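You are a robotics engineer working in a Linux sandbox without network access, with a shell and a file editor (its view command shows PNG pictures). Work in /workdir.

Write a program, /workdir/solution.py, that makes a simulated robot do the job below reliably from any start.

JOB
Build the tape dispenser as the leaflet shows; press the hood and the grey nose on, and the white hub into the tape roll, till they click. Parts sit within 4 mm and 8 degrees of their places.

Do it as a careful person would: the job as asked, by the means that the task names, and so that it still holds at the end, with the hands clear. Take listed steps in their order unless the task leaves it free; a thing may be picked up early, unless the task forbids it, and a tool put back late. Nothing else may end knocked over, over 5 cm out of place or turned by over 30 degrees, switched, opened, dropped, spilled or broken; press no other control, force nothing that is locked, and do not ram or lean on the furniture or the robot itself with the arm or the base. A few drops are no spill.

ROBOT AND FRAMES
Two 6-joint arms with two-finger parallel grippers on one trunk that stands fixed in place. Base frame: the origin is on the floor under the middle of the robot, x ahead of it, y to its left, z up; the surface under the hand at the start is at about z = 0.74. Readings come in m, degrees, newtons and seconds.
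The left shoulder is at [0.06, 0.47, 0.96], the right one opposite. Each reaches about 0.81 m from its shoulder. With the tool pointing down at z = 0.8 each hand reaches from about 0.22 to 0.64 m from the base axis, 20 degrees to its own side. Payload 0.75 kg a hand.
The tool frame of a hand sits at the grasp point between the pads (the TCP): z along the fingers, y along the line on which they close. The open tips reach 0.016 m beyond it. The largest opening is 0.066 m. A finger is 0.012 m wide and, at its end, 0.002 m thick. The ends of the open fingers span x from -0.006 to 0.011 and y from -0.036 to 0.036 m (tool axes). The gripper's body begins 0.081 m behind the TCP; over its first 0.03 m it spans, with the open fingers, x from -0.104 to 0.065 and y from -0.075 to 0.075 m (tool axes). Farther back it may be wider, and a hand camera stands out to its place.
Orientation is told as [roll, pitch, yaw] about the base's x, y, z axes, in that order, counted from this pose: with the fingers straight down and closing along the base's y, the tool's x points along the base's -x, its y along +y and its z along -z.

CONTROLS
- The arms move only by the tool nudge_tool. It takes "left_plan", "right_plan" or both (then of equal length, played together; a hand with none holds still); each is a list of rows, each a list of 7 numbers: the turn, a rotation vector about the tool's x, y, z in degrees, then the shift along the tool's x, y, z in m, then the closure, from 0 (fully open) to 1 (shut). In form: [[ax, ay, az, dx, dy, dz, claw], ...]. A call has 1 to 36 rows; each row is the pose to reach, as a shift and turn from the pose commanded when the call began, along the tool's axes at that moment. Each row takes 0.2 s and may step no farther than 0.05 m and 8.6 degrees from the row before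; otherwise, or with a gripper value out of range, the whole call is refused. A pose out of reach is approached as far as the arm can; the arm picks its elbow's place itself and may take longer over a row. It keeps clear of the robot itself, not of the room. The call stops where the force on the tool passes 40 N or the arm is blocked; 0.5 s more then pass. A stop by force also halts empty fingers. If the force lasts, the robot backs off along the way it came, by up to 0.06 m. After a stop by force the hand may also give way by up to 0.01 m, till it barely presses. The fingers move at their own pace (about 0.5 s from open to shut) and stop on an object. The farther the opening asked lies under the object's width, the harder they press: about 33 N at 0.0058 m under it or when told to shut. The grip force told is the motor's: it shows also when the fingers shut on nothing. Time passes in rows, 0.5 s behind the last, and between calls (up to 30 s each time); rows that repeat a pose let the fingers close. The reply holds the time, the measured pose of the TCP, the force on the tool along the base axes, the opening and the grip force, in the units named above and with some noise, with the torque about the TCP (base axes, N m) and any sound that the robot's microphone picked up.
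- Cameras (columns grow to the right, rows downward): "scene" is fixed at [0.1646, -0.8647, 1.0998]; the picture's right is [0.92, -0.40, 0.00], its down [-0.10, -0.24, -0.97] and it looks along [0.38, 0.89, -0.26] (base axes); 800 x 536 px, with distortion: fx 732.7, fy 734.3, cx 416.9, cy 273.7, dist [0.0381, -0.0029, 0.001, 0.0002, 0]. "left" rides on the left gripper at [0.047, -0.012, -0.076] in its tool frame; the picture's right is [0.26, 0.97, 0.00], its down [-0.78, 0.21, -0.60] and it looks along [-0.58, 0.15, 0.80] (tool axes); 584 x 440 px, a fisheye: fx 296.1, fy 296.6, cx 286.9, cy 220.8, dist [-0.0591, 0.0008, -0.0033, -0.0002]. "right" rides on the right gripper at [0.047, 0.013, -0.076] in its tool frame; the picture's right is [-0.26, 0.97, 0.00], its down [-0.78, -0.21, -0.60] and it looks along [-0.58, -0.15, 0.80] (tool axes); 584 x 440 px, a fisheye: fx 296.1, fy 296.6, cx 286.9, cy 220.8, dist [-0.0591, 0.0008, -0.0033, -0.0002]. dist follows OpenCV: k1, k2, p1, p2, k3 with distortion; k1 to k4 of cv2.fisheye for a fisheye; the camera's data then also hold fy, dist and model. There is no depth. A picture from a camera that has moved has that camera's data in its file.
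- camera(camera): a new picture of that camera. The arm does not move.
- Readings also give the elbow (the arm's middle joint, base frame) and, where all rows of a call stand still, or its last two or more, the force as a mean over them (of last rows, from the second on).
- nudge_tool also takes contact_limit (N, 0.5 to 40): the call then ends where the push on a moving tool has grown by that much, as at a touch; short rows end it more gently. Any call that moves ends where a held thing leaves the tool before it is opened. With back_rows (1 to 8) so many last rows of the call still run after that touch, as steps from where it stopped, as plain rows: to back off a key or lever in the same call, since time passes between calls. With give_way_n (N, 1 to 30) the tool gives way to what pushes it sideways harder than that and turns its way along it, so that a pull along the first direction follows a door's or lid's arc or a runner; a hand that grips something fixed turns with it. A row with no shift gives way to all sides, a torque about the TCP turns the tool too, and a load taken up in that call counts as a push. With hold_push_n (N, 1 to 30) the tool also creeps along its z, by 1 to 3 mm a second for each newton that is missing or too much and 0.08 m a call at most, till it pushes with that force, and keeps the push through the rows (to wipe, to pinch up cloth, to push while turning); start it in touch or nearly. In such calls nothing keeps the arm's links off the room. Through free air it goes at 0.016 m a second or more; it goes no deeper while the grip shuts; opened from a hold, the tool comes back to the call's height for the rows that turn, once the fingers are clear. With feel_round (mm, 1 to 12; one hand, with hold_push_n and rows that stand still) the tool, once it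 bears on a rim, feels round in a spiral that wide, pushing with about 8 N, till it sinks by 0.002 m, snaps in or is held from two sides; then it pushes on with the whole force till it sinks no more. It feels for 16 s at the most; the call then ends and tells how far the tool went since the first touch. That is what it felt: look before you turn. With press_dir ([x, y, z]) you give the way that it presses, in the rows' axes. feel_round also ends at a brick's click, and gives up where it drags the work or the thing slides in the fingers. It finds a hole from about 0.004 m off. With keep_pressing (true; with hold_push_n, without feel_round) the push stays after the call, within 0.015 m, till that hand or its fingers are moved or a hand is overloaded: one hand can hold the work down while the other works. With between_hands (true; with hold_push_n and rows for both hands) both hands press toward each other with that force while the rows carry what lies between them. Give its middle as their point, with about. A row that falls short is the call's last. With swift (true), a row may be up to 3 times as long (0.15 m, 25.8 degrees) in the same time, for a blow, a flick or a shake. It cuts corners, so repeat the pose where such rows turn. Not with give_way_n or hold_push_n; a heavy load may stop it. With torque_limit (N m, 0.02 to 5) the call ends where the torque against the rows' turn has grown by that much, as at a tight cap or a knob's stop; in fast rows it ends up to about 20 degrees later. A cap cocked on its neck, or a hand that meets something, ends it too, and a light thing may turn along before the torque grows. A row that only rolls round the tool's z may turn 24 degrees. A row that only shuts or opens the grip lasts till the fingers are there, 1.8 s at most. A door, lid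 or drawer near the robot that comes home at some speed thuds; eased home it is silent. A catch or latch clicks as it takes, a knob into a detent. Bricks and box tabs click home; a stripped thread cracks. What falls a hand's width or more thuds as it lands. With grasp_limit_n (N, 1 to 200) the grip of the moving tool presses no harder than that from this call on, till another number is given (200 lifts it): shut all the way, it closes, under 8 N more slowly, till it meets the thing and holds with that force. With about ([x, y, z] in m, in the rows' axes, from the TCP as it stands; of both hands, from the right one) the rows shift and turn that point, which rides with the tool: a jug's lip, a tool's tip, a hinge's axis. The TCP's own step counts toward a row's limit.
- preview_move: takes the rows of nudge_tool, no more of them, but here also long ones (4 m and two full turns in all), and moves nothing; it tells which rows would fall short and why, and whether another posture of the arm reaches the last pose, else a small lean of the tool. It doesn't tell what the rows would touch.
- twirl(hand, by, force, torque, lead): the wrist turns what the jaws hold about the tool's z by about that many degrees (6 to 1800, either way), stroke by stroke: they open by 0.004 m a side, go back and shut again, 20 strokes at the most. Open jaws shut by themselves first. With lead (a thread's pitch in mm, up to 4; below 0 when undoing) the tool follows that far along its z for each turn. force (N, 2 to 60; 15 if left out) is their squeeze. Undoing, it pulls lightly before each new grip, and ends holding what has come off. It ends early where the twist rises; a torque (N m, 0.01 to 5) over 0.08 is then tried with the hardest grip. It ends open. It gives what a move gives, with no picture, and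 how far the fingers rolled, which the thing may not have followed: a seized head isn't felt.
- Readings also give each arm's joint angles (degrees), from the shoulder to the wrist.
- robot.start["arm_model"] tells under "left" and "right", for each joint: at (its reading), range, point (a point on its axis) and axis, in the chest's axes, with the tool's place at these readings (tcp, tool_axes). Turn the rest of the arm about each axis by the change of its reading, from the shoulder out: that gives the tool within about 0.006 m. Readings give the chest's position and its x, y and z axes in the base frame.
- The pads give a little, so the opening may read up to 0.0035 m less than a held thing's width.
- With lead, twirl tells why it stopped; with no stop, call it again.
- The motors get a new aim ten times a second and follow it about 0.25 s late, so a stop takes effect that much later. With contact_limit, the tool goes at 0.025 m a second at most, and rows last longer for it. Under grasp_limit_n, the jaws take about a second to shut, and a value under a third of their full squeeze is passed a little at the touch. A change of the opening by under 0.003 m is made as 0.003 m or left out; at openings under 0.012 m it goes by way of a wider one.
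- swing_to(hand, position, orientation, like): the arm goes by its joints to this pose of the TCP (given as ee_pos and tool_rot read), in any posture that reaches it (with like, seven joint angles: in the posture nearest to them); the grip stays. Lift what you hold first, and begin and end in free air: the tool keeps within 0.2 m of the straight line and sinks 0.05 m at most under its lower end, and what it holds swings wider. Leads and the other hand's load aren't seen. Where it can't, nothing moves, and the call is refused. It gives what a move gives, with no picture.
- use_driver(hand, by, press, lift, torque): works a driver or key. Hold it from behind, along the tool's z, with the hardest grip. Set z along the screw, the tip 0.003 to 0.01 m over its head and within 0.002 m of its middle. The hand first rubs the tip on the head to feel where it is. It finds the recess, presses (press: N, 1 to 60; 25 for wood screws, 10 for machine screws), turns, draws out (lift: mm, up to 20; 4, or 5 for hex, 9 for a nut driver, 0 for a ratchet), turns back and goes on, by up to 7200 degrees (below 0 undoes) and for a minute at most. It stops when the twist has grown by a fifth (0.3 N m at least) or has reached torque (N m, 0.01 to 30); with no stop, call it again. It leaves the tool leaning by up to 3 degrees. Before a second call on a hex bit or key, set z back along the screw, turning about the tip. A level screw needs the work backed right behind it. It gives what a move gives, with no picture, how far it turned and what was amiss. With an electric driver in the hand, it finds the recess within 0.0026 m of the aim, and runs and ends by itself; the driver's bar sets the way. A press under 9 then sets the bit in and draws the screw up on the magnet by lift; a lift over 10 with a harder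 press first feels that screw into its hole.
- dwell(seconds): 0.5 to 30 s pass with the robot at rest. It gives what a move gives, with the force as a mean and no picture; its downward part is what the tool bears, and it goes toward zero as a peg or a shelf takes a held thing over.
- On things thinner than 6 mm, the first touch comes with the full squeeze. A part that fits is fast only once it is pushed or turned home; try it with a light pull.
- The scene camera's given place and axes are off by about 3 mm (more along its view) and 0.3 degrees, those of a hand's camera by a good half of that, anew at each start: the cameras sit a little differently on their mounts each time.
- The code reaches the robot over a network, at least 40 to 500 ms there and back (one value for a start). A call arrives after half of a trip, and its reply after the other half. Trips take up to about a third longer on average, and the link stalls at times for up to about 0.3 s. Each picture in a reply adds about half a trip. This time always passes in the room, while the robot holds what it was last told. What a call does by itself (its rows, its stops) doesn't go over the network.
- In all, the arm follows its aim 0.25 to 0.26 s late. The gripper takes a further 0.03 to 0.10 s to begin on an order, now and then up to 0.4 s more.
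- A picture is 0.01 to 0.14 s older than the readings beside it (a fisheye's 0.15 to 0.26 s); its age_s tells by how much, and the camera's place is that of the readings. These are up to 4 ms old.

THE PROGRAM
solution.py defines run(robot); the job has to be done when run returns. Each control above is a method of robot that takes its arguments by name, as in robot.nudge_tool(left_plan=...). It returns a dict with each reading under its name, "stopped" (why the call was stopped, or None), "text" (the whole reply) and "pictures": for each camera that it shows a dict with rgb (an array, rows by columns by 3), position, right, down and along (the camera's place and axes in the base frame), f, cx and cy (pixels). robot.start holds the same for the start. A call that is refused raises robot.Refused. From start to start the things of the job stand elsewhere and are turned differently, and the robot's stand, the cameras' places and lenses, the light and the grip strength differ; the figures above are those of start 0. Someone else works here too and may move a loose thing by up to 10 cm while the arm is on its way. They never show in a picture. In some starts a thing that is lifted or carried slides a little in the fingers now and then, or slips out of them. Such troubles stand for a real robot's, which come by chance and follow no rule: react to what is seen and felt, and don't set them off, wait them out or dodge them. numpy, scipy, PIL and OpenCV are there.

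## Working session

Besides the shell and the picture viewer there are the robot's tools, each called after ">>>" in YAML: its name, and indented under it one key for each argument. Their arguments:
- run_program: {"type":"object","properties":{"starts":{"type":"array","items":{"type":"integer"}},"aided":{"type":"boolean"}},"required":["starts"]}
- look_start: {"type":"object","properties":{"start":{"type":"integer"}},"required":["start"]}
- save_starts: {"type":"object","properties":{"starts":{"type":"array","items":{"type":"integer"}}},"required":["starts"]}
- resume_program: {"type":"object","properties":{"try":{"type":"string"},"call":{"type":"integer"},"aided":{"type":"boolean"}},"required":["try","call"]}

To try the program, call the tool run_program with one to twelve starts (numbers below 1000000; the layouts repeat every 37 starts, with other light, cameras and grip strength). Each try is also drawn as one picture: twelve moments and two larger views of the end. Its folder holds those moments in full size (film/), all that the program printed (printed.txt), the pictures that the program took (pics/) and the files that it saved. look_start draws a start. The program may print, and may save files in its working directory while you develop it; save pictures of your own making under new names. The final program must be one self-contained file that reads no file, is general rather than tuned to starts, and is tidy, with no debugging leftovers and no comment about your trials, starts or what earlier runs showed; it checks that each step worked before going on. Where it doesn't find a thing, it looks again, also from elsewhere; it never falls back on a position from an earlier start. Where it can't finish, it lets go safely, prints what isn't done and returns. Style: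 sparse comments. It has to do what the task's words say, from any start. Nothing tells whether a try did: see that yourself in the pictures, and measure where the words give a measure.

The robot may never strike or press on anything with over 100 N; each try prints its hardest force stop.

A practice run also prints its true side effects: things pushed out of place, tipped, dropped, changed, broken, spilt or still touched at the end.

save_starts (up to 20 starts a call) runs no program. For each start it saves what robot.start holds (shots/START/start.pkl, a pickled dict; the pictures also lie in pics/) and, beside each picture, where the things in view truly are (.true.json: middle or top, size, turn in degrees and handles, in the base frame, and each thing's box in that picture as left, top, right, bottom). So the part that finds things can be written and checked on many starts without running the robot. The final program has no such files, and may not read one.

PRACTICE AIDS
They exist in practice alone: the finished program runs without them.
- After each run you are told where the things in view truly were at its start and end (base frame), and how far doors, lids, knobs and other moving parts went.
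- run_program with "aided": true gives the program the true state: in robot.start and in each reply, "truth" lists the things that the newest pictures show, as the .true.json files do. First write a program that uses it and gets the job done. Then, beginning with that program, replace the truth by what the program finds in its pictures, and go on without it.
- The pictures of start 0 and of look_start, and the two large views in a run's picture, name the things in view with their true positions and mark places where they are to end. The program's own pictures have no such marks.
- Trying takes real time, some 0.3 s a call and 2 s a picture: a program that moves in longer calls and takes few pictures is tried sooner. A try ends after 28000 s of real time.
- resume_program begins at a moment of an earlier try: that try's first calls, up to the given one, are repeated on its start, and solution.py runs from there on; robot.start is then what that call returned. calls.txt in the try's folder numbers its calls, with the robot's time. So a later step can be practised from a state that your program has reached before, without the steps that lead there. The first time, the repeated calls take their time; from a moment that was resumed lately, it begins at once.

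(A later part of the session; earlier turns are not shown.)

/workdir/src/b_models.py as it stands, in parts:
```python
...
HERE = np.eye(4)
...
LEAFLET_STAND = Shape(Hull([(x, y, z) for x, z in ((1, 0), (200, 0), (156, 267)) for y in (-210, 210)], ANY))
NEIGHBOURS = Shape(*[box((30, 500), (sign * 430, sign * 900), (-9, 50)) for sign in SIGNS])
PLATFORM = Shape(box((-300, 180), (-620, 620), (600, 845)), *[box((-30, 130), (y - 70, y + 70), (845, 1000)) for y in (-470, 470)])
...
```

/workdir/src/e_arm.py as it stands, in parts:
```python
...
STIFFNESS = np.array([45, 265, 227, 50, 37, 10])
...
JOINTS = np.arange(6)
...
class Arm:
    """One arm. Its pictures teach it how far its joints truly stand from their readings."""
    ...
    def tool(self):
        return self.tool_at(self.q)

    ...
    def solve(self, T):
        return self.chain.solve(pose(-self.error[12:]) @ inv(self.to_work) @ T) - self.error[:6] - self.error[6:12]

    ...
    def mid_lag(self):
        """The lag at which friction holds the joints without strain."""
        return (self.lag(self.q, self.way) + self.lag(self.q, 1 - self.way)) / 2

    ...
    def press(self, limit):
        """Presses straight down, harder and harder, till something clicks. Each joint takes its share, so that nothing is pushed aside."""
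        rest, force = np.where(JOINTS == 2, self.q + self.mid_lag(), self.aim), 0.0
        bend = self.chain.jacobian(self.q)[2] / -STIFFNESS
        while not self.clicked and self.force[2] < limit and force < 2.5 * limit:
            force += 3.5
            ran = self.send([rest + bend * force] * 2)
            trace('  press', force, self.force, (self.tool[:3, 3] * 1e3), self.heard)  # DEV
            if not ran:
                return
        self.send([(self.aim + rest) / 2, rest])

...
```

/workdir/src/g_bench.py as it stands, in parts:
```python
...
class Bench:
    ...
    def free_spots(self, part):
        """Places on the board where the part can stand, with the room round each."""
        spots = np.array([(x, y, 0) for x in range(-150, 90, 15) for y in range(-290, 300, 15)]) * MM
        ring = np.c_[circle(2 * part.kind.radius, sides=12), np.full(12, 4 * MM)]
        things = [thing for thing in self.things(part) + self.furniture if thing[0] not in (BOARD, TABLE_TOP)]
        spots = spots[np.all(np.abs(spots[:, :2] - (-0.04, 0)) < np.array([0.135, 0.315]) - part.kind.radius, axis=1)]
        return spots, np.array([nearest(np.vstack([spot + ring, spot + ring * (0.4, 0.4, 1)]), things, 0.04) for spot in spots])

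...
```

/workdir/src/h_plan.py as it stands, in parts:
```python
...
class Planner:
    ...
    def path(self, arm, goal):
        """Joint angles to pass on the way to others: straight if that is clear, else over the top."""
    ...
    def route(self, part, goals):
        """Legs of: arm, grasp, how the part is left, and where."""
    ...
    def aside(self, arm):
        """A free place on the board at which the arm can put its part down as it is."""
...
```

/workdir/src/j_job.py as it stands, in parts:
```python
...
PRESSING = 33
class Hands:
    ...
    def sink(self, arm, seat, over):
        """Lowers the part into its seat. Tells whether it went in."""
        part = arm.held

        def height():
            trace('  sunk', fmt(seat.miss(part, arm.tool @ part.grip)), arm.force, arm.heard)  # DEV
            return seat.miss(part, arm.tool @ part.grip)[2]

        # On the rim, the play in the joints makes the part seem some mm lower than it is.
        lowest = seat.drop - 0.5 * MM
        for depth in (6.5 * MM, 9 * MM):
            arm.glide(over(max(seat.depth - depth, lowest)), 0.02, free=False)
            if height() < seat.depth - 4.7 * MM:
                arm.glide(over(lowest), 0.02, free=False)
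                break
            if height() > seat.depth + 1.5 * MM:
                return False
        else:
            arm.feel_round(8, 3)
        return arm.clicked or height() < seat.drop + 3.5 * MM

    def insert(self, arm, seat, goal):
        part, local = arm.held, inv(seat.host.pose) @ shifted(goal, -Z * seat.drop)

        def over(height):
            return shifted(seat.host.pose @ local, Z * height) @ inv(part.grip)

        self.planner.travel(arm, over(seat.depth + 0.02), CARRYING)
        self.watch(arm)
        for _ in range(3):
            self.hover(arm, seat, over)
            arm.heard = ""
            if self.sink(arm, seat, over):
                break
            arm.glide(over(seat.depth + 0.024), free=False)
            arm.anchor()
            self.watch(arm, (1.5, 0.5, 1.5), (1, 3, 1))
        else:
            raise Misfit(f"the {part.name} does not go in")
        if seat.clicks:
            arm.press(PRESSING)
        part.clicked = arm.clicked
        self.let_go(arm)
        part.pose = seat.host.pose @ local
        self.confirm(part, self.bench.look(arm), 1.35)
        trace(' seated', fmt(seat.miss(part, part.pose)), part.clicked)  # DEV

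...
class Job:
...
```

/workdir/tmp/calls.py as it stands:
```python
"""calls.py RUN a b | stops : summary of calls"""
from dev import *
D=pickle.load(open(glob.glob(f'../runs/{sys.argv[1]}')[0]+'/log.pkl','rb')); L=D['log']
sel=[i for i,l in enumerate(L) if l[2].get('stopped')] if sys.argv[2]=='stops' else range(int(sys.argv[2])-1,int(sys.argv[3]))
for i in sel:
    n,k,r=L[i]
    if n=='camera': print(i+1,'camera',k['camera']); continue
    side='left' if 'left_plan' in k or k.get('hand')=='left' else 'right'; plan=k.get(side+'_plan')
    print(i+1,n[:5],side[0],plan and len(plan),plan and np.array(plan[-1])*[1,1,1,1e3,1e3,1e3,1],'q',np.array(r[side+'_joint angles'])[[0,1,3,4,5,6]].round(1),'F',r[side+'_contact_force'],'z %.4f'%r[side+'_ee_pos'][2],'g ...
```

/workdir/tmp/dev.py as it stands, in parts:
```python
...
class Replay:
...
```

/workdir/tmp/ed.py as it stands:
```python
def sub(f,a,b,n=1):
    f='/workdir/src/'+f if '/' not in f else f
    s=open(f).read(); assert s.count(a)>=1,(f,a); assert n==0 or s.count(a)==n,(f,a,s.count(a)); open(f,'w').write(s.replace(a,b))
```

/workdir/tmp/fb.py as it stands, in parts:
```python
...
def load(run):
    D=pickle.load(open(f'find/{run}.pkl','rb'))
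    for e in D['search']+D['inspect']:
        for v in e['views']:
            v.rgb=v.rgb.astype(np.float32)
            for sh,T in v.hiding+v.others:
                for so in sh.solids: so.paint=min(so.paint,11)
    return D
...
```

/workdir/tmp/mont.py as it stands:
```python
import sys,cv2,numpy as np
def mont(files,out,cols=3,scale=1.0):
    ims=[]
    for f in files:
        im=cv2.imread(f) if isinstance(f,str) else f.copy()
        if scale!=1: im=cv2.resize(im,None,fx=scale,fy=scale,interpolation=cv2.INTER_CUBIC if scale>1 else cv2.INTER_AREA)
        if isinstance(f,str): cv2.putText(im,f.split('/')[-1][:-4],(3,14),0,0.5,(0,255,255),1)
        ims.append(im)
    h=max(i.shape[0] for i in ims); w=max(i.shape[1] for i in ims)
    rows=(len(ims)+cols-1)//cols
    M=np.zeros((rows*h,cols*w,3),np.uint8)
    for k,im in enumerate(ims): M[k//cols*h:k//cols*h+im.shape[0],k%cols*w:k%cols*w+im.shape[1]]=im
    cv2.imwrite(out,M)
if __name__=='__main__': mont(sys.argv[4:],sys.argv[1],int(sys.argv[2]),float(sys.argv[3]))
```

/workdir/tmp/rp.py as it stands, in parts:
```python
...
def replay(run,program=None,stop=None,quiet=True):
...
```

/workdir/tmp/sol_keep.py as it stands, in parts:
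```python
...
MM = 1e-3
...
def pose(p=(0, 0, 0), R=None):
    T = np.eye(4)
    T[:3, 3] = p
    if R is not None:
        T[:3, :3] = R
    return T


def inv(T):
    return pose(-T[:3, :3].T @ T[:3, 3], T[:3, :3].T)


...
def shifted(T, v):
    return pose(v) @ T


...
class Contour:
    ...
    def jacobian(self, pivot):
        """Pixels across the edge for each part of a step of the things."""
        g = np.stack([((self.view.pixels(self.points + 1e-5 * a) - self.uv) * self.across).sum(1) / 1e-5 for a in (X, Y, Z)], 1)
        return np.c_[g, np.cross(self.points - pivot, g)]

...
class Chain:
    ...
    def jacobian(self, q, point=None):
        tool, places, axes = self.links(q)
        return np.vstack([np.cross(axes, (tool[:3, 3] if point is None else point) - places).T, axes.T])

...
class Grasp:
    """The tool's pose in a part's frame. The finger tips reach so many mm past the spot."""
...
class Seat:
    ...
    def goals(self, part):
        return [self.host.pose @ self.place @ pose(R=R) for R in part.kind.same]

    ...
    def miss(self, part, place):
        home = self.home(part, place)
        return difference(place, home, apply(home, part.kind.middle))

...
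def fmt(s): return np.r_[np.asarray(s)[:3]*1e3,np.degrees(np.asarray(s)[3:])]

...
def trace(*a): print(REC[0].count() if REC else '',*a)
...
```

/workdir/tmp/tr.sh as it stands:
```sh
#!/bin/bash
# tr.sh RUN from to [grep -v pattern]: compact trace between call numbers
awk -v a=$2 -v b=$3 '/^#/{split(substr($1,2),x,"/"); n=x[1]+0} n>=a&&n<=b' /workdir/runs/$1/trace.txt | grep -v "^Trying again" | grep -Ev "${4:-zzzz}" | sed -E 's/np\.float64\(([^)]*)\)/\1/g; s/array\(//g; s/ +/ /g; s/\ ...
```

```bash
cd /workdir && for r in 018_start116 018_start129 018_start140 020_start186 020_start194 019_start160 019_start167 021_start7 021_start13; do echo == $r; awk '/nose route/{p=1} /roller/{p=0} p' runs/$r/trace.txt | grep -E "route|hover|sunk|SLID|TROUBLE|seated" | sed -E 's/np\.float64\(([^)]*)\)/\1/g; s/array\(//g; s/ +/ /g; s/\/p[0-9]+//' | uniq | cut -c1-130 | tail -n 16; done
```

```text
== 018_start116
#730 hover [-1.08 3.46 12.59 -2.32 0.29 0.09] foot [1.16 2.98] servo [-2.22 1.62 -0.8 ]
#732 hover [-0.87 0.91 12.62 -0.08 -0.26 -0.33] foot [0.86 0.96] servo [ 0.08 1.04 -1.77]
#734 hover [-1.4 0.18 12.68 0.05 -0.15 -0.07] foot [1.38 0.2 ] servo [-0.28 0.47 -1.66]
#736 hover [-2.36 -0.33 12.92 -0.22 0.09 -0.06] foot [2.39 0.39] servo [-1.46 -0.45 -1.42]
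#738 hover [-1.71 -0.1 12.84 -0.06 0.38 -0.09] foot [1.81 0.13] servo [-1.19 -0.02 -1.43]
#740 hover [-1.57 -0.07 12.83 -0.29 0.12 -0.16] foot [1.62 0.17] servo [-0.89 -0.16 -1.52]
#741 sunk [-0.16 -0.23 12.63 0.71 -0.1 0.02] [-13. -8.89 19.7 ] 
#742 sunk [ 0.16 -0.17 12.63 0.92 -0.06 -0.08] [-14.3 -9.39 20. ] 
#743 sunk [ 1.5 1.67 12.25 0.04 0.56 0.08] [ 0.21 -0.88 12.61] 
#744 TROUBLE the nose does not go in
#746 TROUBLE the nose is out of reach
#752 TROUBLE the nose is out of reach
#764 nose route 1.6 0 [('right', 25, False, 'seat', 40)]
#771 grip 0.69 150 SLID [ 1.58 -0.3 -0.74 0.48 9.01 -1.13] loc 0.61 gap 0.0246
#773 nose route 1.3 1 [('right', 25, False, 'seat', 31)]
#774 TROUBLE the right arm was stopped on its way
== 018_start129
#303 hover [ 8.1 -0.78 31.43 1.87 -0.1 -1.37] foot [8.33 0.68] servo [ 8.41 -2.09 16.32]
#305 hover [ 3.48 0.45 22.58 0.78 -0.1 -0.83] foot [3.63 0.8 ] servo [3.57 0.11 8.18]
#307 hover [ 1.57 0.13 17.85 0.23 -0.14 -0.43] foot [1.67 0.27] servo [ 1.98 -0.58 3.01]
#309 hover [ 0.61 0.37 15.98 0.06 -0.03 0.08] foot [0.63 0.4 ] servo [ 1.04 -0.16 0.96]
#310 sunk [ 4.45 -0.85 9.67 0.31 -0.59 -0.62] [-10.92 -7.78 8.1 ] 
#311 sunk [ 3.95 -1.36 8.95 0.69 -0.12 -0.62] [-9.51 -7.18 6.7 ] 
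#312 sunk [ -7.96 -22.06 -23.94 0.63 0.3 3.16] [ 1.46 -1.2 12.45] 
#326 TROUBLE the nose is not where it was
#345 nose route 3.4 0 [('right', 25, False, 'seat', 40)]
#354 grip 0.77 153 SLID [ 0.76 -0.11 -0.06 0.26 3.43 0.2 ] loc 0.49 gap 0.0244
#354 nose route 2.5 1 [('right', 25, False, 'seat', 36)]
#360 hover [ 0.44 0.03 14.08 -0.1 -0.1 -0.08] foot [0.47 0.02] servo [ 0.46 0.27 -0.12]
#361 sunk [ 0.95 1.03 7.94 0.06 -0.31 -0.22] [0.3 0.2 4.9] 
#362 sunk [ 0.82 1.03 6.25 0.16 -0.42 0.11] [2.4 1.9 5.6] 
#363 sunk [ 0.78 0.62 1.94 0.25 -0.17 -0.04] [-10.11 -6.28 4.8 ] 
#372 seated [ 1.53 -0.17 -0.49 0.27 -0.01 -0.21] True
== 018_start140
#329 sunk [-0.08 2.71 16.77 1.03 -0.08 0.15] [-18.23 -11.66 19.6 ] 
#330 sunk [ 0.42 2.69 15.85 0.83 -0.33 -2.58] [ 2.23 0.25 13.04] 
#331 TROUBLE the nose does not go in
#334 nose route 5.8 1 [('right', 25, False, 'board', 24), ('right', 25, False, 'seat', 50)]
#338 grip 0.49 217 SLID [ 4.22 0.29 -8.86 -0.07 25.36 1.13] loc 0.77 gap 0.0245
#343 TROUBLE the nose is not where it was
#348 nose route 4.4 0 [('right', 25, False, 'seat', 50)]
#361 nose route 2.3 1 [('right', 25, False, 'seat', 51)]
#366 grip 0.75 166 SLID [-1.32 0.02 2.81 0.86 -4.18 0.12] loc 0.72 gap 0.0245
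#368 grip 0.78 167 SLID [-1.38 -0.05 1.27 -0.12 -2.48 -0.2 ] loc 0.7 gap 0.0245
#368 hover [ 0.93 -0.2 11.06 -2.36 0.05 -0.31] foot [0.96 0.79] servo [ 0.67 -0.34 -1.11]
#370 hover [-0.37 1.26 14.36 -0.34 -0.26 0.15] foot [0.34 1.22] servo [ 0.25 -0.11 0.39]
#372 hover [-0.77 -0.32 16.55 0.09 -0.31 -0.03] foot [0.71 0.31] servo [-1.16 -1.25 1.26]
#373 sunk [-0.19 -0.42 4.67 -0.08 0.36 -0.18] [-16.22 -8.46 5.8 ] 
#374 sunk [-0. -0.02 1.12 0.01 0.25 -0.15] [-13.32 -8.87 6.1 ] 
#380 seated [-0.04 -0.05 -0.98 -0.34 -0.15 -0.68] True
== 020_start186
#176 nose route 6.4 0 [('right', 25, False, 'seat', 70)]
#186 nose route 4.0 1 [('right', 25, False, 'seat', 70)]
#192 hover [ 1.03 -0.47 14.65 0.04 0.09 -0.36] foot [1.07 0.54] servo [ 0.57 -0.52 0.6 ]
#194 hover [ 1.54 0.95 16.73 0.25 -0.47 -0.33] foot [1.69 1.08] servo [0.18 0.22 0.41]
#196 hover [ 0.16 0.59 13.28 0.14 0.43 -0.2 ] foot [0.1 0.66] servo [-0.04 -0.18 -0.77]
#197 sunk [ 0.78 1.18 12.67 0.56 -0.49 0.14] [-15.61 -9.88 9.4 ] 
#198 sunk [ 1.31 1.52 12.7 0.76 -0.5 0.04] [-14.71 -10.98 12.5 ] 
#199 sunk [-0.02 -1.96 0.69 3.06 -1.16 0.25] [ 0.41 0.71 12.3 ] 
#211 seated [ 0.08 -1.57 0.39 0.15 0.34 0.29] True
== 020_start194
#177 nose route 4.3 0 [('right', 25, False, 'seat', 50)]
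#188 nose route 1.8 1 [('right', 25, False, 'seat', 50)]
#195 hover [-0.01 -0.82 12.56 -0.11 0.31 -0.3 ] foot [0.12 0.91] servo [-0.36 -1.37 -2.73]
#197 hover [-2.62 -0.11 15.65 -0.21 0.13 -0.08] foot [2.66 0.17] servo [-2.82 -0.25 0.7 ]
#199 hover [ 1.53 0.99 15.39 -0.02 0.13 -0.2 ] foot [1.53 1.03] servo [1.5 0.23 1. ]
#201 hover [ 1.7 -0.31 17.15 0.06 -0.42 0.06] foot [1.8 0.32] servo [ 1.55 -0.98 1.97]
#203 hover [ 0.49 1.45 15.47 -0.18 -0.15 0.13] foot [0.54 1.44] servo [0.37 0.75 0.8 ]
#205 hover [-0.36 1.94 14.96 -0.24 0.29 0.21] foot [0.46 1.93] servo [-0.6 1.42 -0. ]
#206 sunk [ 0.63 0.92 11.26 0.69 0.36 0.04] [-12.92 -5.65 9.7 ] 
#207 sunk [ 1.82 1.64 11.74 0.98 0.09 -0.26] [6.5 0.37 9.9 ] 
#208 sunk [-2.13 -2.65 0.66 1.34 -0.56 -0.25] [ 1.96 -0.05 11.21] 
#218 seated [-0.03 -0.31 -0.05 0.09 0.05 0.18] True
== 019_start160
#134 nose route 6.8 1 [('left', 25, False, 'board', 0), ('right', 25, False, 'seat', 50)]
#147 nose route 5.9 1 [('left', 25, False, 'board', 1), ('right', 25, False, 'seat', 50)]
#154 nose route 4.5 0 [('right', 25, False, 'seat', 50)]
#164 nose route 1.5 1 [('right', 25, False, 'seat', 50)]
#171 hover [-0.55 1.26 15.46 -0.02 -0.48 0.09] foot [0.46 1.27] servo [0.12 0.41 0.15]
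#173 hover [-0.94 0.66 15.42 -0.04 0.04 -0.17] foot [0.97 0.69] servo [-0.83 -0.01 0.21]
#175 hover [-0.9 0.88 14.03 -0.06 0.24 0.1 ] foot [0.97 0.89] servo [0.36 0.65 0.32]
#176 sunk [-0.62 0.62 12.77 0.38 0.03 0.08] [-7.11 -2.98 9.8 ] 
#177 sunk [ 2.01 2.09 12.42 0.79 -0.22 -0.12] [-11.53 -7.86 11.5 ] 
#178 sunk [ 0.25 -2.65 1.62 1.9 -0.96 -0.23] [ 0.43 0.3 11.17] 
#187 seated [ 0.05 -0.57 -0.18 -0.14 -0.04 -0.5 ] True
== 019_start167
#127 nose route 4.8 0 [('right', 25, False, 'seat', 60)]
#138 nose route 2.5 1 [('right', 25, False, 'seat', 59)]
#145 hover [ 1.13 0.75 16.87 0.17 -0.15 -0.13] foot [1.18 0.82] servo [1.24 0.54 1.94]
#147 hover [ 0.38 -1.5 15.68 0.14 -0. -0.06] foot [0.39 1.48] servo [-0.21 -1.88 0.37]
#149 hover [ 0.63 0.61 14.33 0.16 -0.24 0.05] foot [0.69 0.66] servo [-0.02 0.28 -1.14]
#150 sunk [ 1.03 2.1 10.86 0.37 -0.29 -0.19] [-15.03 -8.45 9.5 ] 
#151 sunk [ 1.84 2.3 11.02 0.48 -0.19 -0.22] [-15.82 -7.55 12.2 ] 
#152 sunk [-1.96 -1.95 -0.32 1.58 -1.57 -0.75] [ 0.57 0.46 12.01] 
#160 seated [ 0.44 -0.15 -0.1 -0.01 0.04 -0.57] True
== 021_start7
#170 nose route 7.4 0 [('left', 25, False, 'board', 0), ('right', 25, False, 'seat', 60)]
#181 nose route 5.6 1 [('left', 25, False, 'board', 1), ('right', 25, False, 'seat', 40)]
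#183 TROUBLE the left arm was stopped on its way
#193 nose route 5.4 0 [('right', 25, False, 'seat', 50)]
#209 nose route 1.6 1 [('right', 25, False, 'seat', 50)]
#215 hover [-0.09 2.83 16.36 0.22 -0.44 -0.08] foot [0.02 2.89] servo [0.43 1.81 3.3 ]
#217 hover [-1.31 1.91 13.72 -0.04 -0.22 0.11] foot [1.28 1.92] servo [-0.7 0.47 -0.59]
#219 hover [-1.42 1.78 14.17 0.21 -0.09 0.06] foot [1.41 1.84] servo [-0.78 0.51 0.06]
#221 hover [-0.86 1.56 12.34 0.07 0.18 -0.17] foot [0.92 1.61] servo [-0.31 0.12 -1.74]
#223 hover [-0.2 1.76 16.1 0.14 -0.25 -0.15] foot [0.17 1.82] servo [0.42 0.34 2. ]
#225 hover [-0.64 1.2 13.97 -0.01 -0. 0.12] foot [0.65 1.23] servo [ 0.08 -0.16 -0.58]
#226 sunk [ 1.49 0.82 12.22 0.41 -0.27 -0.18] [-0.3 -0.6 9.1] 
#227 sunk [ 2.63 1.02 12.46 0.83 -0.38 -0.35] [-0.2 -1.6 9.9] 
#228 sunk [ 0.15 -3.33 1.78 1.47 -0.97 -0.91] [ 1.2 0.4 11.37] 
#236 seated [ 0.18 -0.54 -0.07 -0.08 0.29 0.05] True
== 021_start13
#179 nose route 7.4 0 [('left', 25, False, 'board', 10), ('right', 25, False, 'seat', 60)]
#192 nose route 5.7 1 [('left', 25, False, 'board', 10), ('right', 25, False, 'seat', 50)]
#203 nose route 4.8 0 [('right', 25, False, 'seat', 60)]
#217 nose route 2.4 1 [('right', 25, False, 'seat', 60)]
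#224 hover [ 0.23 0.69 16.62 -0.17 -0.12 -0.23] foot [0.28 0.71] servo [0.57 0.32 1.47]
#226 hover [-0.05 0.8 16.28 -0.12 -0.25 -0.11] foot [0.02 0.8 ] servo [-0.31 -0.03 1.01]
#227 sunk [ 1.98 1.62 11.78 0.35 -0.24 -0.13] [-13.18 -5.34 8.7 ] 
#228 sunk [ 2.53 1.68 11.85 0.99 -0.31 -0.49] [-1.19 -1.7 10.9 ] 
#229 sunk [-0.94 -3.15 0.99 1.57 -0.99 -0.55] [-0.38 0.24 11.62] 
#238 seated [ 0.05 -0. -0.25 -0.17 0.07 -0.42] True
```

```bash
cd /workdir/tmp && cat ed.py && python3 - <<'EOF'
from ed import sub
sub('../src/j_job.py','''        """Lowers the part into its seat. Tells whether it went in."""
        part = arm.held

        def height():
            trace('  sunk', fmt(seat.miss(part, arm.tool @ part.grip)), arm.force, arm.heard)  # DEV
            return seat.miss(part, arm.tool @ part.grip)[2]
''','''        """Lowers the part into its seat, and presses it if it is to click. Tells whether it went in."""
        part, arm.heard = arm.held, ""

        def height():
            trace('  sunk', fmt(seat.miss(part, arm.tool @ part.grip)), arm.force, arm.heard)  # DEV
            return seat.miss(part, arm.tool @ part.grip)[2]

        def is_in():
            return height() < seat.drop + 3.5 * MM and np.hypot(*seat.miss(part, arm.tool @ part.grip)[:2]) < 5 * MM
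''')
sub('../src/j_job.py','''        return arm.clicked or height() < seat.drop + 3.5 * MM
''','''        if seat.clicks and is_in():
            arm.press(PRESSING)
        return arm.clicked or is_in()
''')
sub('../src/j_job.py','''            arm.heard = ""
            if self.sink(arm, seat, over):''','''            if self.sink(arm, seat, over):''')
sub('../src/j_job.py','''        if seat.clicks:
            arm.press(PRESSING)
        part.clicked''','''        part.clicked''')
sub('../src/e_arm.py','''"""Presses straight down, harder and harder, till something clicks. Each joint takes its share, so that nothing is pushed aside."""
        rest, force = np.where(JOINTS == 2, self.q + self.mid_lag(), self.aim), 0.0
        bend = self.chain.jacobian(self.q)[2] / -STIFFNESS
        while not self.clicked and self.force[2] < limit and force < 2.5 * limit:''','''"""Presses straight down, harder and harder, till something clicks or slips. Each joint takes its share, so that nothing is pushed aside."""
        rest, force, start = np.where(JOINTS == 2, self.q + self.mid_lag(), self.aim), 0.0, self.tool
        bend = self.chain.jacobian(self.q)[2] / -STIFFNESS
        while not self.clicked and self.force[2] < limit and force < 2.5 * limit and np.linalg.norm((self.tool - start)[:3, 3]) < 9 * MM:''')
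EOF
cd .. && grep -n "TROUBLE\|INJECTED\|FAILED" runs/021_start8/trace.txt | cut -c1-110 | awk '{k=$0; sub(/^[0-9]+:#[^ ]+ /,"",k); if(k!=p) print; p=k}' | head -70
```

```text
def sub(f,a,b,n=1):
    f='/workdir/src/'+f if '/' not in f else f
    s=open(f).read(); assert s.count(a)>=1,(f,a); assert n==0 or s.count(a)==n,(f,a,s.count(a)); open(f,'w').write(s.replace(a,b))
19:#42/p13 INJECTED weight [100. -34.  61.]
21:#43/p13 TROUBLE the right arm was stopped on its way
97:#181/p55 INJECTED roller [-14. -37.  99.]
99:#182/p55 TROUBLE the right arm was stopped on its way
119:#219/p67 TROUBLE the roller is out of reach
159:STEP FAILED the roller could not be fitted
254:#464/p145 TROUBLE the hub does not go in
420:#625/p217 TROUBLE the left arm was stopped on its way
640:#858/p319 TROUBLE the hub does not go in
653:#871/p325 TROUBLE the left arm was stopped on its way
719:#940/p355 TROUBLE the hub does not go in
799:#1030/p394 TROUBLE the fingers missed the hub
843:#1084/p416 TROUBLE the hub does not go in
908:#1148/p446 TROUBLE the left arm was stopped on its way
920:STEP FAILED the hub could not be fitted
```

```bash
cd /workdir && tmp/tr.sh 021_start8 181 226; tmp/tr.sh 021_start8 1140 1200 | tail -20; tail -12 runs/021_start8/printed.txt; tail -5 runs/021_start8/calls.txt | cut -c1-250;  tmp/tr.sh 021_start2 900 2000 | tail -12; tail -8 runs/021_start2/printed.txt
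```

```text
#181 INJECTED roller [-14. -37. 99.]
#182 TROUBLE the right arm was stopped on its way
The roller has fallen.
#191 inspect roller 2 (0.36, 0.08, 0.26, 136, [ 4.71, -5.74, -5.11, 102.97, -80.85, -100.37]))
#192 roller candidates [(0.23, 0.2, [ 4., -44., 54.])), (0.22, 0.18, [ -6., -36., 57.]))]
#198 survey right 0.185 0.369 1
#198 roller candidates [(0.4, 0.32, [ -4., -47., 59.])), (0.2, 0.16, [ -8., -43., 64.]))]
#200 survey right 0.126 0.269 1
#200 roller candidates [(0.19, 0.13, [ -4., -46., 56.])), (0.22, 0.19, [-84., 210., 9.])), (0.36, 0.3, [ -6., -45., 58.]))]
#202 survey right 0.086 0.199 1
#202 roller candidates [(0.2, 0.18, [ 3., -48., 54.])), (0.23, 0.41, [-79., 215., 7.])), (0.28, 0.19, [ -7., -44., 61.]))]
#204 survey right 0.064 0.159 1
#204 roller candidates [(0.23, 0.21, [ 4., -46., 55.])), (0.16, 0.19, [-83., 209., 8.])), (0.38, 0.32, [ -5., -46., 56.]))]
#206 survey right 0.059 0.139 1
#206 roller candidates [(0.21, 0.19, [ 4., -46., 55.])), (0.16, 0.19, [-83., 209., 8.])), (0.42, 0.36, [ -5., -46., 56.]))]
#208 survey right 0.048 0.103 1
#208 roller candidates [(0.2, 0.18, [ 4., -47., 54.])), (0.39, 0.33, [ -5., -46., 56.])), (0.11, 0.05, [-93., 197., 19.]))]
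#210 survey right 0.035 0.087 1
#210 roller candidates [(0.22, 0.2, [ 4., -45., 55.])), (0.63, 0.49, [ -5., -46., 57.])), (0.79, 0.68, [ -5., -46., 56.]))]
#219 inspect roller 2 (0.89, 0.61, 0.76, 144, [ 0.01, 0.07, -0.01, 120.83, 133.41, -1.35]))
#219 TROUBLE the roller is out of reach
#1151 hub route 0.2 1 [('left', 6, False, 'seat', 31)]
#1154 grip 0.69 217 [ 0.44 0.8 0.04 -0.27 0.06 -0.18] loc 0.64 gap 0.0046
#1155 TROUBLE the left arm was stopped on its way
#1158 grip 0.66 227 [-0.39 -0.68 0.12 0.19 1.45 0.75] loc 0.66 gap 0.0046
#1158 hub route 0.2 1 [('left', 6, False, 'seat', 30)]
#1161 grip 0.74 226 [ 0.03 -0.65 -0.16 0.03 -0.01 0.04] loc 0.66 gap 0.0046
#1162 TROUBLE the left arm was stopped on its way
#1165 grip 0.75 223 [ 0.34 0.38 -0.79 -0.45 -0.03 -0.07] loc 0.64 gap 0.0046
STEP FAILED the hub could not be fitted
#1167 grip 0.75 223 [ 0.01 0.02 0.08 -0.08 -0.04 0.34] loc 0.63 gap 0.0046
#1175 review hood 0.63 434 [-0.31 0.73 0.68 -0.03 -0.54 -0.09]
#1175 review nose 0.64 130 [-0.25 0.54 0.49 1.72 -0.43 -2.14]
#1175 review side plate 0.62 248 [-0.35 -0.02 0.33 -0.02 -0.13 -0.22]
#1175 review side plate 0.66 282 [ 0.31 0.51 0.29 0.17 -0.01 -0.09]
#1179 review hood 0.62 430 [-0.24 0.59 0.51 -0.03 -0.42 0.03]
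#1179 review nose 0.67 132 [-0.28 0.09 0.23 -0.22 -0.6 -0.74]
#1179 review side plate 0.66 251 [-0.47 0.05 0.08 0.1 0.39 -0.43]
#1179 review side plate 0.66 283 [ 0.35 0.47 0.14 0.15 0.04 -0.18]
#1181 grip 0.7 216 [-0.44 -0.23 -0.28 -0.61 -0.02 -0.34] loc 0.63 gap 0.0046
Not done: fitting the roller, fitting the hub, fitting the hub with the roll.
es not go in.
Trying again, as the fingers missed the hub.
Trying again, as the hub does not go in.
Trying again, as the hub does not go in.
Trying again, as the left arm was stopped on its way.
Trying again, as the left arm was stopped on its way.
Trying again, as the left arm was stopped on its way.
STEP FAILED the hub could not be fitted
Not done: fitting the roller, fitting the hub, fitting the hub with the roll.
1179 2053.5 s camera
1180 2055.3 s nudge_tool
1181 2055.6 s camera
1182 2060.9 s nudge_tool
1183 2064.7 s nudge_tool
#982 review hood 0.62 412 [ 0.32 -0.47 -0.47 -0.07 -0.19 -0.52]
#982 review nose 0.71 116 [ 2.09 -0.13 -0.56 -1.53 0.27 0.38]
#982 review roller 0.76 80 [ 0. 0.07 0.15 -0. -0.1 -0.73]
#982 review side plate 0.65 267 [ 0.35 0.7 -0.42 0.17 -0.19 0.14]
#982 review side plate 0.61 243 [ 0.54 -0.07 -0.4 0.24 0.13 0.07]
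#986 review hood 0.63 405 [ 0.26 -0.48 -0.5 -0.06 -0.28 -0.6 ]
#986 review nose 0.68 146 [ 1.98 -0.17 -0.32 -1.4 -0.36 -0.36]
#986 review roller 0.72 87 [ 0.2 -0.24 -0.5 -0. -0.36 0.24]
#986 review side plate 0.67 267 [ 0.07 0.55 -0.46 -0.01 0.32 -0.39]
#986 review side plate 0.59 248 [ 0.49 -0.02 -0.27 0.23 0.16 0.1 ]
#988 grip 0.58 212 [-1.3 0.69 2.88 0.42 0.48 0.27] loc 0.43 gap 0.0046
Not done: fitting the hub, fitting the hub with the roll.
The hub has fallen.
Trying again, as the hub does not go in.
Trying again, as the left arm was stopped on its way.
Trying again, as the left arm was stopped on its way.
Trying again, as the hub does not go in.
Trying again, as the left arm was stopped on its way.
STEP FAILED the hub could not be fitted
Not done: fitting the hub, fitting the hub with the roll.
```

```bash
cd /workdir/tmp && python3 rp.py 021_start8 64 65 66 67 2>&1 | tail -5; cat rp.py | head -50
```

```text
"""replay(run, program=None): replays a run offline with that run's own solution.py (or current src + program); LOOKS holds every hand picture"""
from dev import *
import io,contextlib
def replay(run,program=None,stop=None,quiet=True):
    R=Replay(run,stop); G={'__name__':'x'}
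    code=open(R.dir+'/solution.py').read() if program is None else ''.join(open(f).read() for f in sorted(glob.glob('/workdir/src/*.py'))+['/workdir/tmp/rec.py',program])
    exec(compile(code,'sol','exec'),G); G['Recorder'].save=lambda s,**k:None
    LOOKS=[]; B=G['Bench']; old=B.locate
    def locate(self,arm,view,*a,**k):
        G['bench']=self; guess=view.pose; r=old(self,arm,view,*a,**k); LOOKS.append(types.SimpleNamespace(view=view,things=self.things(),others=self.clutter(arm),arm=arm,n=R.n,guess=guess,q=arm.q,held=arm.held)); return r
    B.locate=locate
    try:
        with contextlib.redirect_stdout(io.StringIO() if quiet else sys.stdout): G['run'](R)
    except EndOfLog: pass
    except Exception as e: print('replay error',repr(e))
    return G,LOOKS
def look_at_call(LOOKS,n): return min(LOOKS,key=lambda l:abs(l.n-n))
def overlay(l,scale=1.5,crop=None):
    v=l.view; im=show(v,l.things,l.others,scale=scale,crop=None)
    if l.held:
        h=v.hiding; v.hiding=h[:2]; c=Contour(v,[(h[2][0],v.pose@h[2][1])],l.things,2.5); v.hiding=h
        for p in (c.uv if c.count else []): cv2.circle(im,tuple(int(t) for t in ((p+0.5)*scale-0.5)*16),12,(0,255,255),-1,cv2.LINE_AA,4)
    if crop: x0,y0,x1,y1=[int(t*scale) for t in crop]; im=im[y0:y1,x0:x1]
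    cv2.putText(im,f'#{l.n}',(3,14),0,0.5,(255,255,255)); return im
if __name__=='__main__':
    ns=[int(a) for a in sys.argv[2:]]; G,L=replay(sys.argv[1],stop=max(ns)+1); ims=[overlay(look_at_call(L,n),1.4 if len(ns)<3 else 1) for n in ns]
    w=2 if len(ims)<5 else 3
    ims+=[ims[0]*0]*(-len(ims)%w if len(ims)>1 else 0); cv2.imwrite('/workdir/tmp/o.png',np.vstack([np.hstack(ims[i:i+w]) for i in range(0,len(ims),w)]))
```

```bash
cd /workdir/tmp && python3 rp.py 021_start8 216 219 2>&1 | tail -5; tail -30 ../runs/021_start8/calls.txt | head -5; python3 calls.py 021_start8 1178 1184
```

```text
1154 2003.5 s camera
1155 2005.7 s nudge_tool
1156 2007.0 s nudge_tool
1157 2009.6 s nudge_tool
1158 2009.8 s camera
1178 nudge r 16 [ -18.53   29.48  -95.24 -123.77  -34.67   25.88    0.  ] q [  64.1   37.4   76.7  -59.3   50.4 -146.5] F [2.6, 3.8, 5.0] z 0.9163 gap 0.0661  
1179 camera right
1180 nudge l 3 [0. 0. 0. 0. 0. 0. 1.] q [ -0.2 -24.1 123.9   1.3  81.3   2.5] F [5.2, -1.0, -1.1] z 1.0075 gap 0.0046  
1181 camera left
1182 nudge r 21 [ -36.13  -36.6   135.39 -292.44  237.57  -95.48    0.  ] q [ 26.7   0.8 103.6 -25.7  69.6 -59.5] F [13.0, 7.5, 1.7] z 1.0036 gap 0.0661  
1183 nudge r 15 [-28.44   1.88  95.87  97.65 159.03 -26.55   0.  ] q [ -0.8 -25.9 123.1  -0.9  83.7   3.1] F [11.3, 0.6, 2.2] z 1.0182 gap 0.0661  Traceback (most recent call last):
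  File "/workdir/tmp/calls.py", line 6, in <module>
    n,k,r=L[i]
          ~^^^
IndexError: list index out of range
```

View /workdir/tmp/o.png

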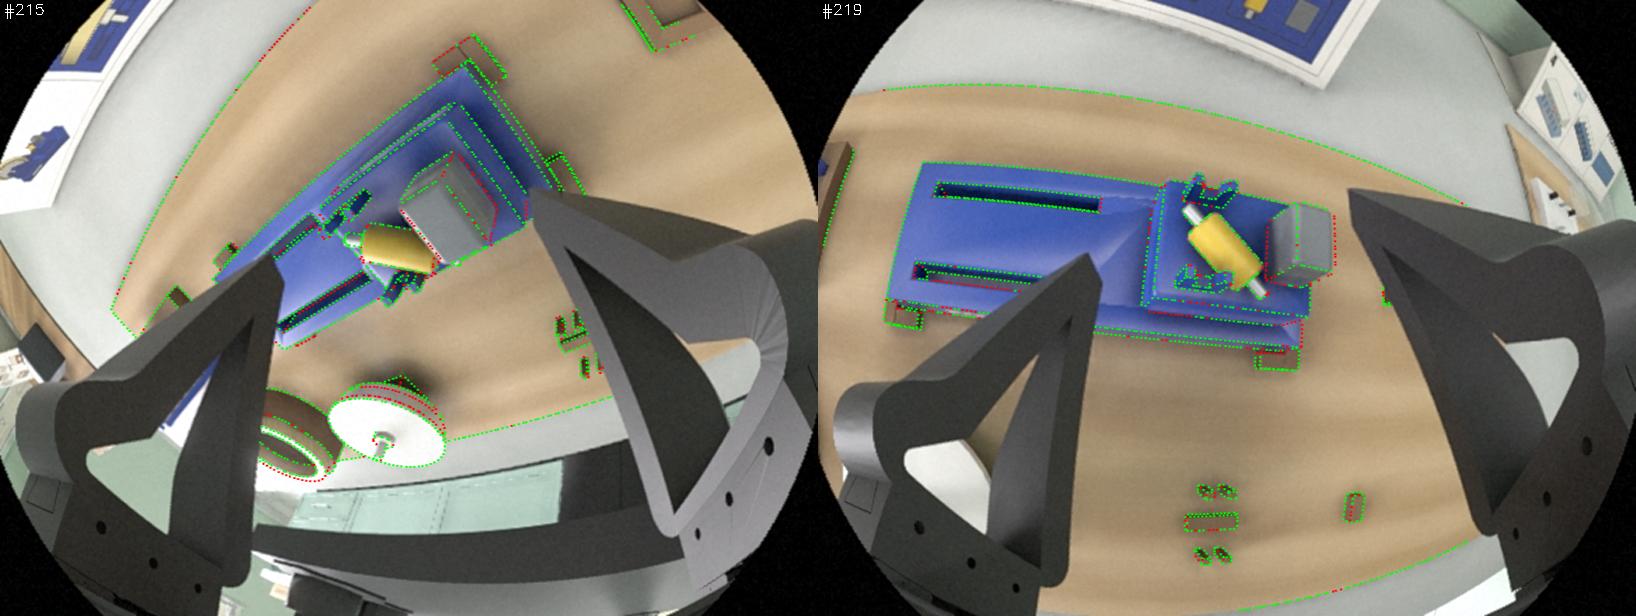

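```bash
cd /workdir/tmp && cat dev.py | head -60; cat tdrop.py | head -60; cat rec.py p_job.py
```

```text
import sys,json,glob,pickle,os,types,time
os.environ["OMP_NUM_THREADS"]=os.environ["OPENBLAS_NUM_THREADS"]="1"
import numpy as np,cv2; cv2.setNumThreads(1)
sys.path.insert(0,'/workdir/tmp')
from mont import mont
for f in sorted(glob.glob('/workdir/src/*.py')):
    exec(compile(open(f).read(),f,'exec'),globals())
MOVES=[]
def trace(*a): print(*a)
np.set_printoptions(precision=2,suppress=True,linewidth=170)
def loadpic(f):
    c=json.load(open(f[:-4]+'.json')); c['rgb']=cv2.imread(f)[...,::-1]; return c
def show(view,things,others=(),scale=2,step=3,crop=None,gamma=0.8,sup=True):
    im=(255*(view.rgb[...,::-1]/255.)**gamma).astype(np.uint8)
    im=cv2.resize(im,None,fx=scale,fy=scale,interpolation=cv2.INTER_CUBIC)
    c=Contour(view,things,others,step)
    if c.count:
        off,mer=c.find(3); s=(mer*np.exp(-0.5*off**2/(c.noise[:,None]**2+0.09))).max(1)
        for p,k in zip(c.uv,s):
            q=((p+0.5)*scale-0.5)*16
            cv2.circle(im,(int(q[0]),int(q[1])),14 if scale>1.5 else 8,(0,255,0) if k>0.3 else (0,0,255),-1,cv2.LINE_AA,4)
        if crop=='auto':
            lo=c.uv.min(0);hi=c.uv.max(0);m=(lo+hi)/2;h=max(hi-lo)/2+12; crop=(m[0]-h,m[1]-h,m[0]+h,m[1]+h)
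    if crop is not None and not isinstance(crop,str):
        x0,y0,x1,y1=[max(0,int(v*scale)) for v in crop]; im=im[y0:y1,x0:x1]
    return np.ascontiguousarray(im)
def fmt(s): return np.r_[np.asarray(s)[:3]*1e3,np.degrees(np.asarray(s)[3:])]
def plot(series,w=420,h=260,title=''):
    im=np.full((h,w,3),255,np.uint8)
    xs=np.concatenate([s[0] for s in series]); ys=np.concatenate([s[1] for s in series])
    x0,x1,y0,y1=xs.min(),xs.max(),ys.min(),ys.max()
    f=lambda x,y:(int(20+(x-x0)/(x1-x0+1e-9)*(w-30)),int(h-15-(y-y0)/(y1-y0+1e-9)*(h-40)))
    if y0<0<y1: cv2.line(im,f(x0,0),f(x1,0),(200,200,200))
    for s,col in zip(series,[(255,0,0),(0,0,255),(0,150,0),(200,0,200),(0,150,200),(0,0,0)]*3):
        P=[f(*p) for p in zip(s[0],s[1])]
        for p in P: cv2.circle(im,p,2,col,-1)
        if len(s)>2: cv2.polylines(im,[np.array(P)],False,col)
    cv2.putText(im,f'{title} x[{x0:.2f},{x1:.2f}] y[{y0:.2f},{y1:.2f}]',(3,14),0,0.45,(0,0,0)); return im
class EndOfLog(BaseException): pass
class Replay:
    class Refused(Exception): pass
    def __init__(self,run,stop=None):
        self.dir=glob.glob(f'/workdir/runs/{run}')[0]; D=self.D=pickle.load(open(self.dir+'/log.pkl','rb')); self.start=D['start']; self.log=D['log']; self.n=0; self.stop=stop
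        self.files={c:sorted(glob.glob(f'{self.dir}/pics/*_{c}.png'),key=lambda f:int(f.split('/')[-1].split('_')[0])) for c in('scene','left','right')}; self.fill(self.start,0)
    def fill(self,r,n):
        for c,p in r.get('pictures',{}).items(): p['rgb']=cv2.imread(self.files[c].pop(0))[...,::-1]
    def __getattr__(self,name):
        def call(**kw):
            if self.n>=len(self.log) or self.n==self.stop: raise EndOfLog
            nm,k,r=self.log[self.n]; self.n+=1
            if nm!=name: print('replay diverged at',self.n,nm,name); raise EndOfLog
            r=dict(r,pictures={c:dict(p) for c,p in r.get('pictures',{}).items()}); self.fill(r,self.n); return r
        return call
"""routes for parts lying in random ways on the board"""
from tplan import *
i=int(sys.argv[1]); b,W=setup(i); rng=np.random.default_rng(i)
b.weights[0].pose,b.weights[1].pose=at(0,-38,24),at(0,-70,24)
def go(p,S,rests,box):
    out=[]
    for R in rests:
      for n in range(4):
        while True:
            p.pose=resting(p.kind,about_z(rng.uniform(0,6.28))@R,np.r_[rng.uniform(*box)*MM,0])
            if nearest(apply(p.pose,p.shape.edges[:,:3]),[t for t in b.things(p) if t[0] not in(BOARD,TABLE_TOP)],0.02)>0.004: break
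        G=[S@pose(R=R_) for R_ in p.kind.same]; t=time.time()
        for e,a in((0,False),(1,False),(0,True),(1,True)):
            r=Route(b,p,G,e,a)
            if r.legs: break
        out.append(f"({p.pose[0,3]*1e3:.0f},{p.pose[1,3]*1e3:.0f}) {e}{'a'*a} {desc(r,p)}")
      out.append('\n    ')
    print(i,p.name,' | '.join(out),flush=True); p.pose=S
for w in sys.argv[2:]:
    if w=='h': go(b.hood,at(0,-54,22),[QUARTER_X,QUARTER_Y,rot(X*170*DEG)],((-170,-250),(60,150)))
    b.hood.pose=at(0,-54,22); b.nose.pose=at(0,-72,60.5)
    if w=='p': go(b.plates[0],at(19,42,47),[QUARTER_Y,QUARTER_Y.T],((-100,0),(80,250)))
    if w=='u': go(b.hub,b.roll.pose,[R for R,_ in b.hub.kind.rests],((-200,0),(0,280)))
    if w=='w':
        wheel=Part('wheel',b.kinds['wheel'],b.hub.pose); b.parts=b.parts[:-2]+[wheel]; go(wheel,at(0,42,75,QUARTER_Y),[R for R,_ in wheel.kind.rests],((-200,-50),(0,280)))
import pickle, time, traceback, sys
class Recorder:
    def __init__(self, robot):
        self.robot, self.start, self.log, self.Refused = robot, robot.start, [], robot.Refused
    def __getattr__(self, name):
        def call(**kw):
            r = getattr(self.robot, name)(**kw)
            self.log.append((name, kw, {k: ({c: {a: b for a, b in p.items() if a != 'rgb'} for c, p in v.items()} if k == 'pictures' else v) for k, v in r.items()}))
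            return r
        return call
    def count(self): return '#%d/p%d'%(len(self.log),sum(l[0]=='camera' for l in self.log))
    def save(self, **more):
        st = {k: ({c: {a: b for a, b in p.items() if a != 'rgb'} for c, p in v.items()} if k == 'pictures' else v) for k, v in self.start.items()}
        pickle.dump(dict(start=st, log=self.log, **more), open('log.pkl', 'wb'))
np.set_printoptions(precision=2, suppress=True, linewidth=170)
def fmt(s): return np.r_[np.asarray(s)[:3]*1e3,np.degrees(np.asarray(s)[3:])]

MOVES=[]; REC=[]
def trace(*a): print(REC[0].count() if REC else '',*a)
def dev_run(robot, body):
    import sys
    robot=Recorder(robot); REC[:]=[robot]; out=sys.stdout; sys.stdout=open('trace.txt','w') if type(robot.robot).__name__!='Replay' else out
    try: body(robot)
    except Exception: traceback.print_exc(file=sys.stdout)
    finally:
        robot.save(moves=MOVES)
        if sys.stdout is not out:
            sys.stdout.close(); sys.stdout=out; print('\n'.join(l[:110] for l in open('trace.txt').read().split('\n') if l and not l.startswith('#'))[-420:])
plain_run=run
def run(robot): dev_run(robot,plain_run)
```

```bash
cd /workdir/tmp && cat > state.py <<'EOF'
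"""state(run, n): the bench as the run's own program knew it at call n, rebuilt with the current source"""
from rp import *
import dev
def state(run,n):
    f=f'/workdir/tmp/cache_{run}_{n}.pkl'
    if not os.path.exists(f):
        G,L=replay(run,stop=n); b=G['bench']; allp=[b.base,*b.weights,b.hood,b.nose,b.roller,*b.plates,b.hub,b.roll,b.wheel]
        S=dict(parts=[dict(pose=p.pose,grip=p.grip,sure=p.sure,clicked=p.clicked,built=p in b.built,there=p in b.parts,grasp=p.grasp and dict(p.grasp.__dict__)) for p in allp],
               arms=[{**{k:v for k,v in a.__dict__.items() if k not in('robot','chain','lens','held')},'held':a.held and allp.index(a.held)} for a in b.arms],
               furn=[T for _,T in b.furniture])
        pickle.dump(S,open(f,'wb'))
    S=pickle.load(open(f,'rb')); R=Replay(run); job=Job(R); b=job.bench
    allp=[b.base,*b.weights,b.hood,b.nose,b.roller,*b.plates,b.hub,b.roll,b.wheel]
    for p,s in zip(allp,S['parts']):
        p.pose,p.grip,p.sure,p.clicked=s['pose'],s['grip'],s['sure'],s['clicked']
        if s['grasp']: p.grasp=Grasp.__new__(Grasp); p.grasp.__dict__.update({'turn':None,'least':s['grasp']['width'],**s['grasp']})
    b.parts=[p for p,s in zip(allp,S['parts']) if s['there']]; b.built=[p for p,s in zip(allp,S['parts']) if s['built']]
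    b.arms=[Arm(R,a['side'],HERE) for a in S['arms']]
    for a,s in zip(b.arms,S['arms']): a.__dict__.update(s); a.held=allp[s['held']] if s['held'] else None
    b.furniture=list(zip([PLATFORM,NEIGHBOURS,LEAFLET_STAND],S['furn']))
    return job
def goals_of(job,part):
    seats=next(s for ps,s in job.steps if part in ps)
    return [shifted(g,Z*s.drop) for s in seats for g in s.goals(part)]
EOF
cat > e1.py <<'EOF'
from state import *
job=state('021_start8',1181); b=job.bench; arm=b.arms[0]
print(arm.held.name, (arm.tool@arm.held.grip).round(3))
try:
    pl=job.planner.aside(arm); print(pl.round(3))
    print(job.planner.path(arm,arm.solve(shifted(pl,Z*0.02)@inv(arm.held.grip))))
except Trouble as t: print('T',t)
spots,rooms=b.free_spots(arm.held); print(len(spots),np.sort(rooms)[-10:], spots[rooms>0.012]*1e3)
EOF
cat > e2.py <<'EOF'
from state import *
job=state('021_start8',220); b=job.bench
print(b.roller.pose.round(3))
try: job.planner.route(b.roller,goals_of(job,b.roller))
except Trouble as t: print(t)
job=state('021_start12',284); b=job.bench
print(b.nose.pose.round(3))
try: job.planner.route(b.nose,goals_of(job,b.nose))
except Trouble as t: print(t)
EOF
(time python3 e1.py) 2>&1 | tail -50 & (time python3 e2.py) 2>&1 | tail -20; wait
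```

```text
[[ 0.67  0.74 -0.   -0.01]
 [ 0.74 -0.67  0.   -0.05]
 [ 0.   -0.   -1.    0.06]
 [ 0.    0.    0.    1.  ]]
the roller is out of reach
[[-1.    0.01 -0.05  0.  ]
 [-0.05  0.01  1.   -0.05]
 [ 0.01  1.   -0.01  0.06]
 [ 0.    0.    0.    1.  ]]
the nose is out of reach

real	5m31.090s
user	5m26.306s
sys	0m1.648s
hub [[ 0.04 -0.88  0.47 -0.22]
 [-1.   -0.03  0.03  0.49]
 [-0.01 -0.47 -0.88  0.23]
 [ 0.    0.    0.    1.  ]]
T there is no place for the hub
432 [0.03 0.03 0.03 0.04 0.04 0.04 0.04 0.04 0.04 0.04] [[-120. -260.    0.]
 [-120. -245.    0.]
 [-120. -230.    0.]
 [-120. -215.    0.]
 [-105. -260.    0.]
 [-105. -245.    0.]
 [-105. -230.    0.]
 [-105. -215.    0.]
 [ -90. -260.    0.]
 [ -90. -245.    0.]
 [ -90. -230.    0.]
 [ -90. -215.    0.]
 [ -75. -260.    0.]
 [ -75. -245.    0.]
 [ -75. -230.    0.]
 [ -75. -215.    0.]
 [ -75. -200.    0.]
 [ -60. -260.    0.]
 [ -60. -245.    0.]
 [ -60. -230.    0.]
 [ -60. -215.    0.]
 [ -60. -200.    0.]
 [ -60. -185.    0.]
 [ -60. -170.    0.]]

real	5m54.400s
user	5m49.452s
sys	0m1.948s
```

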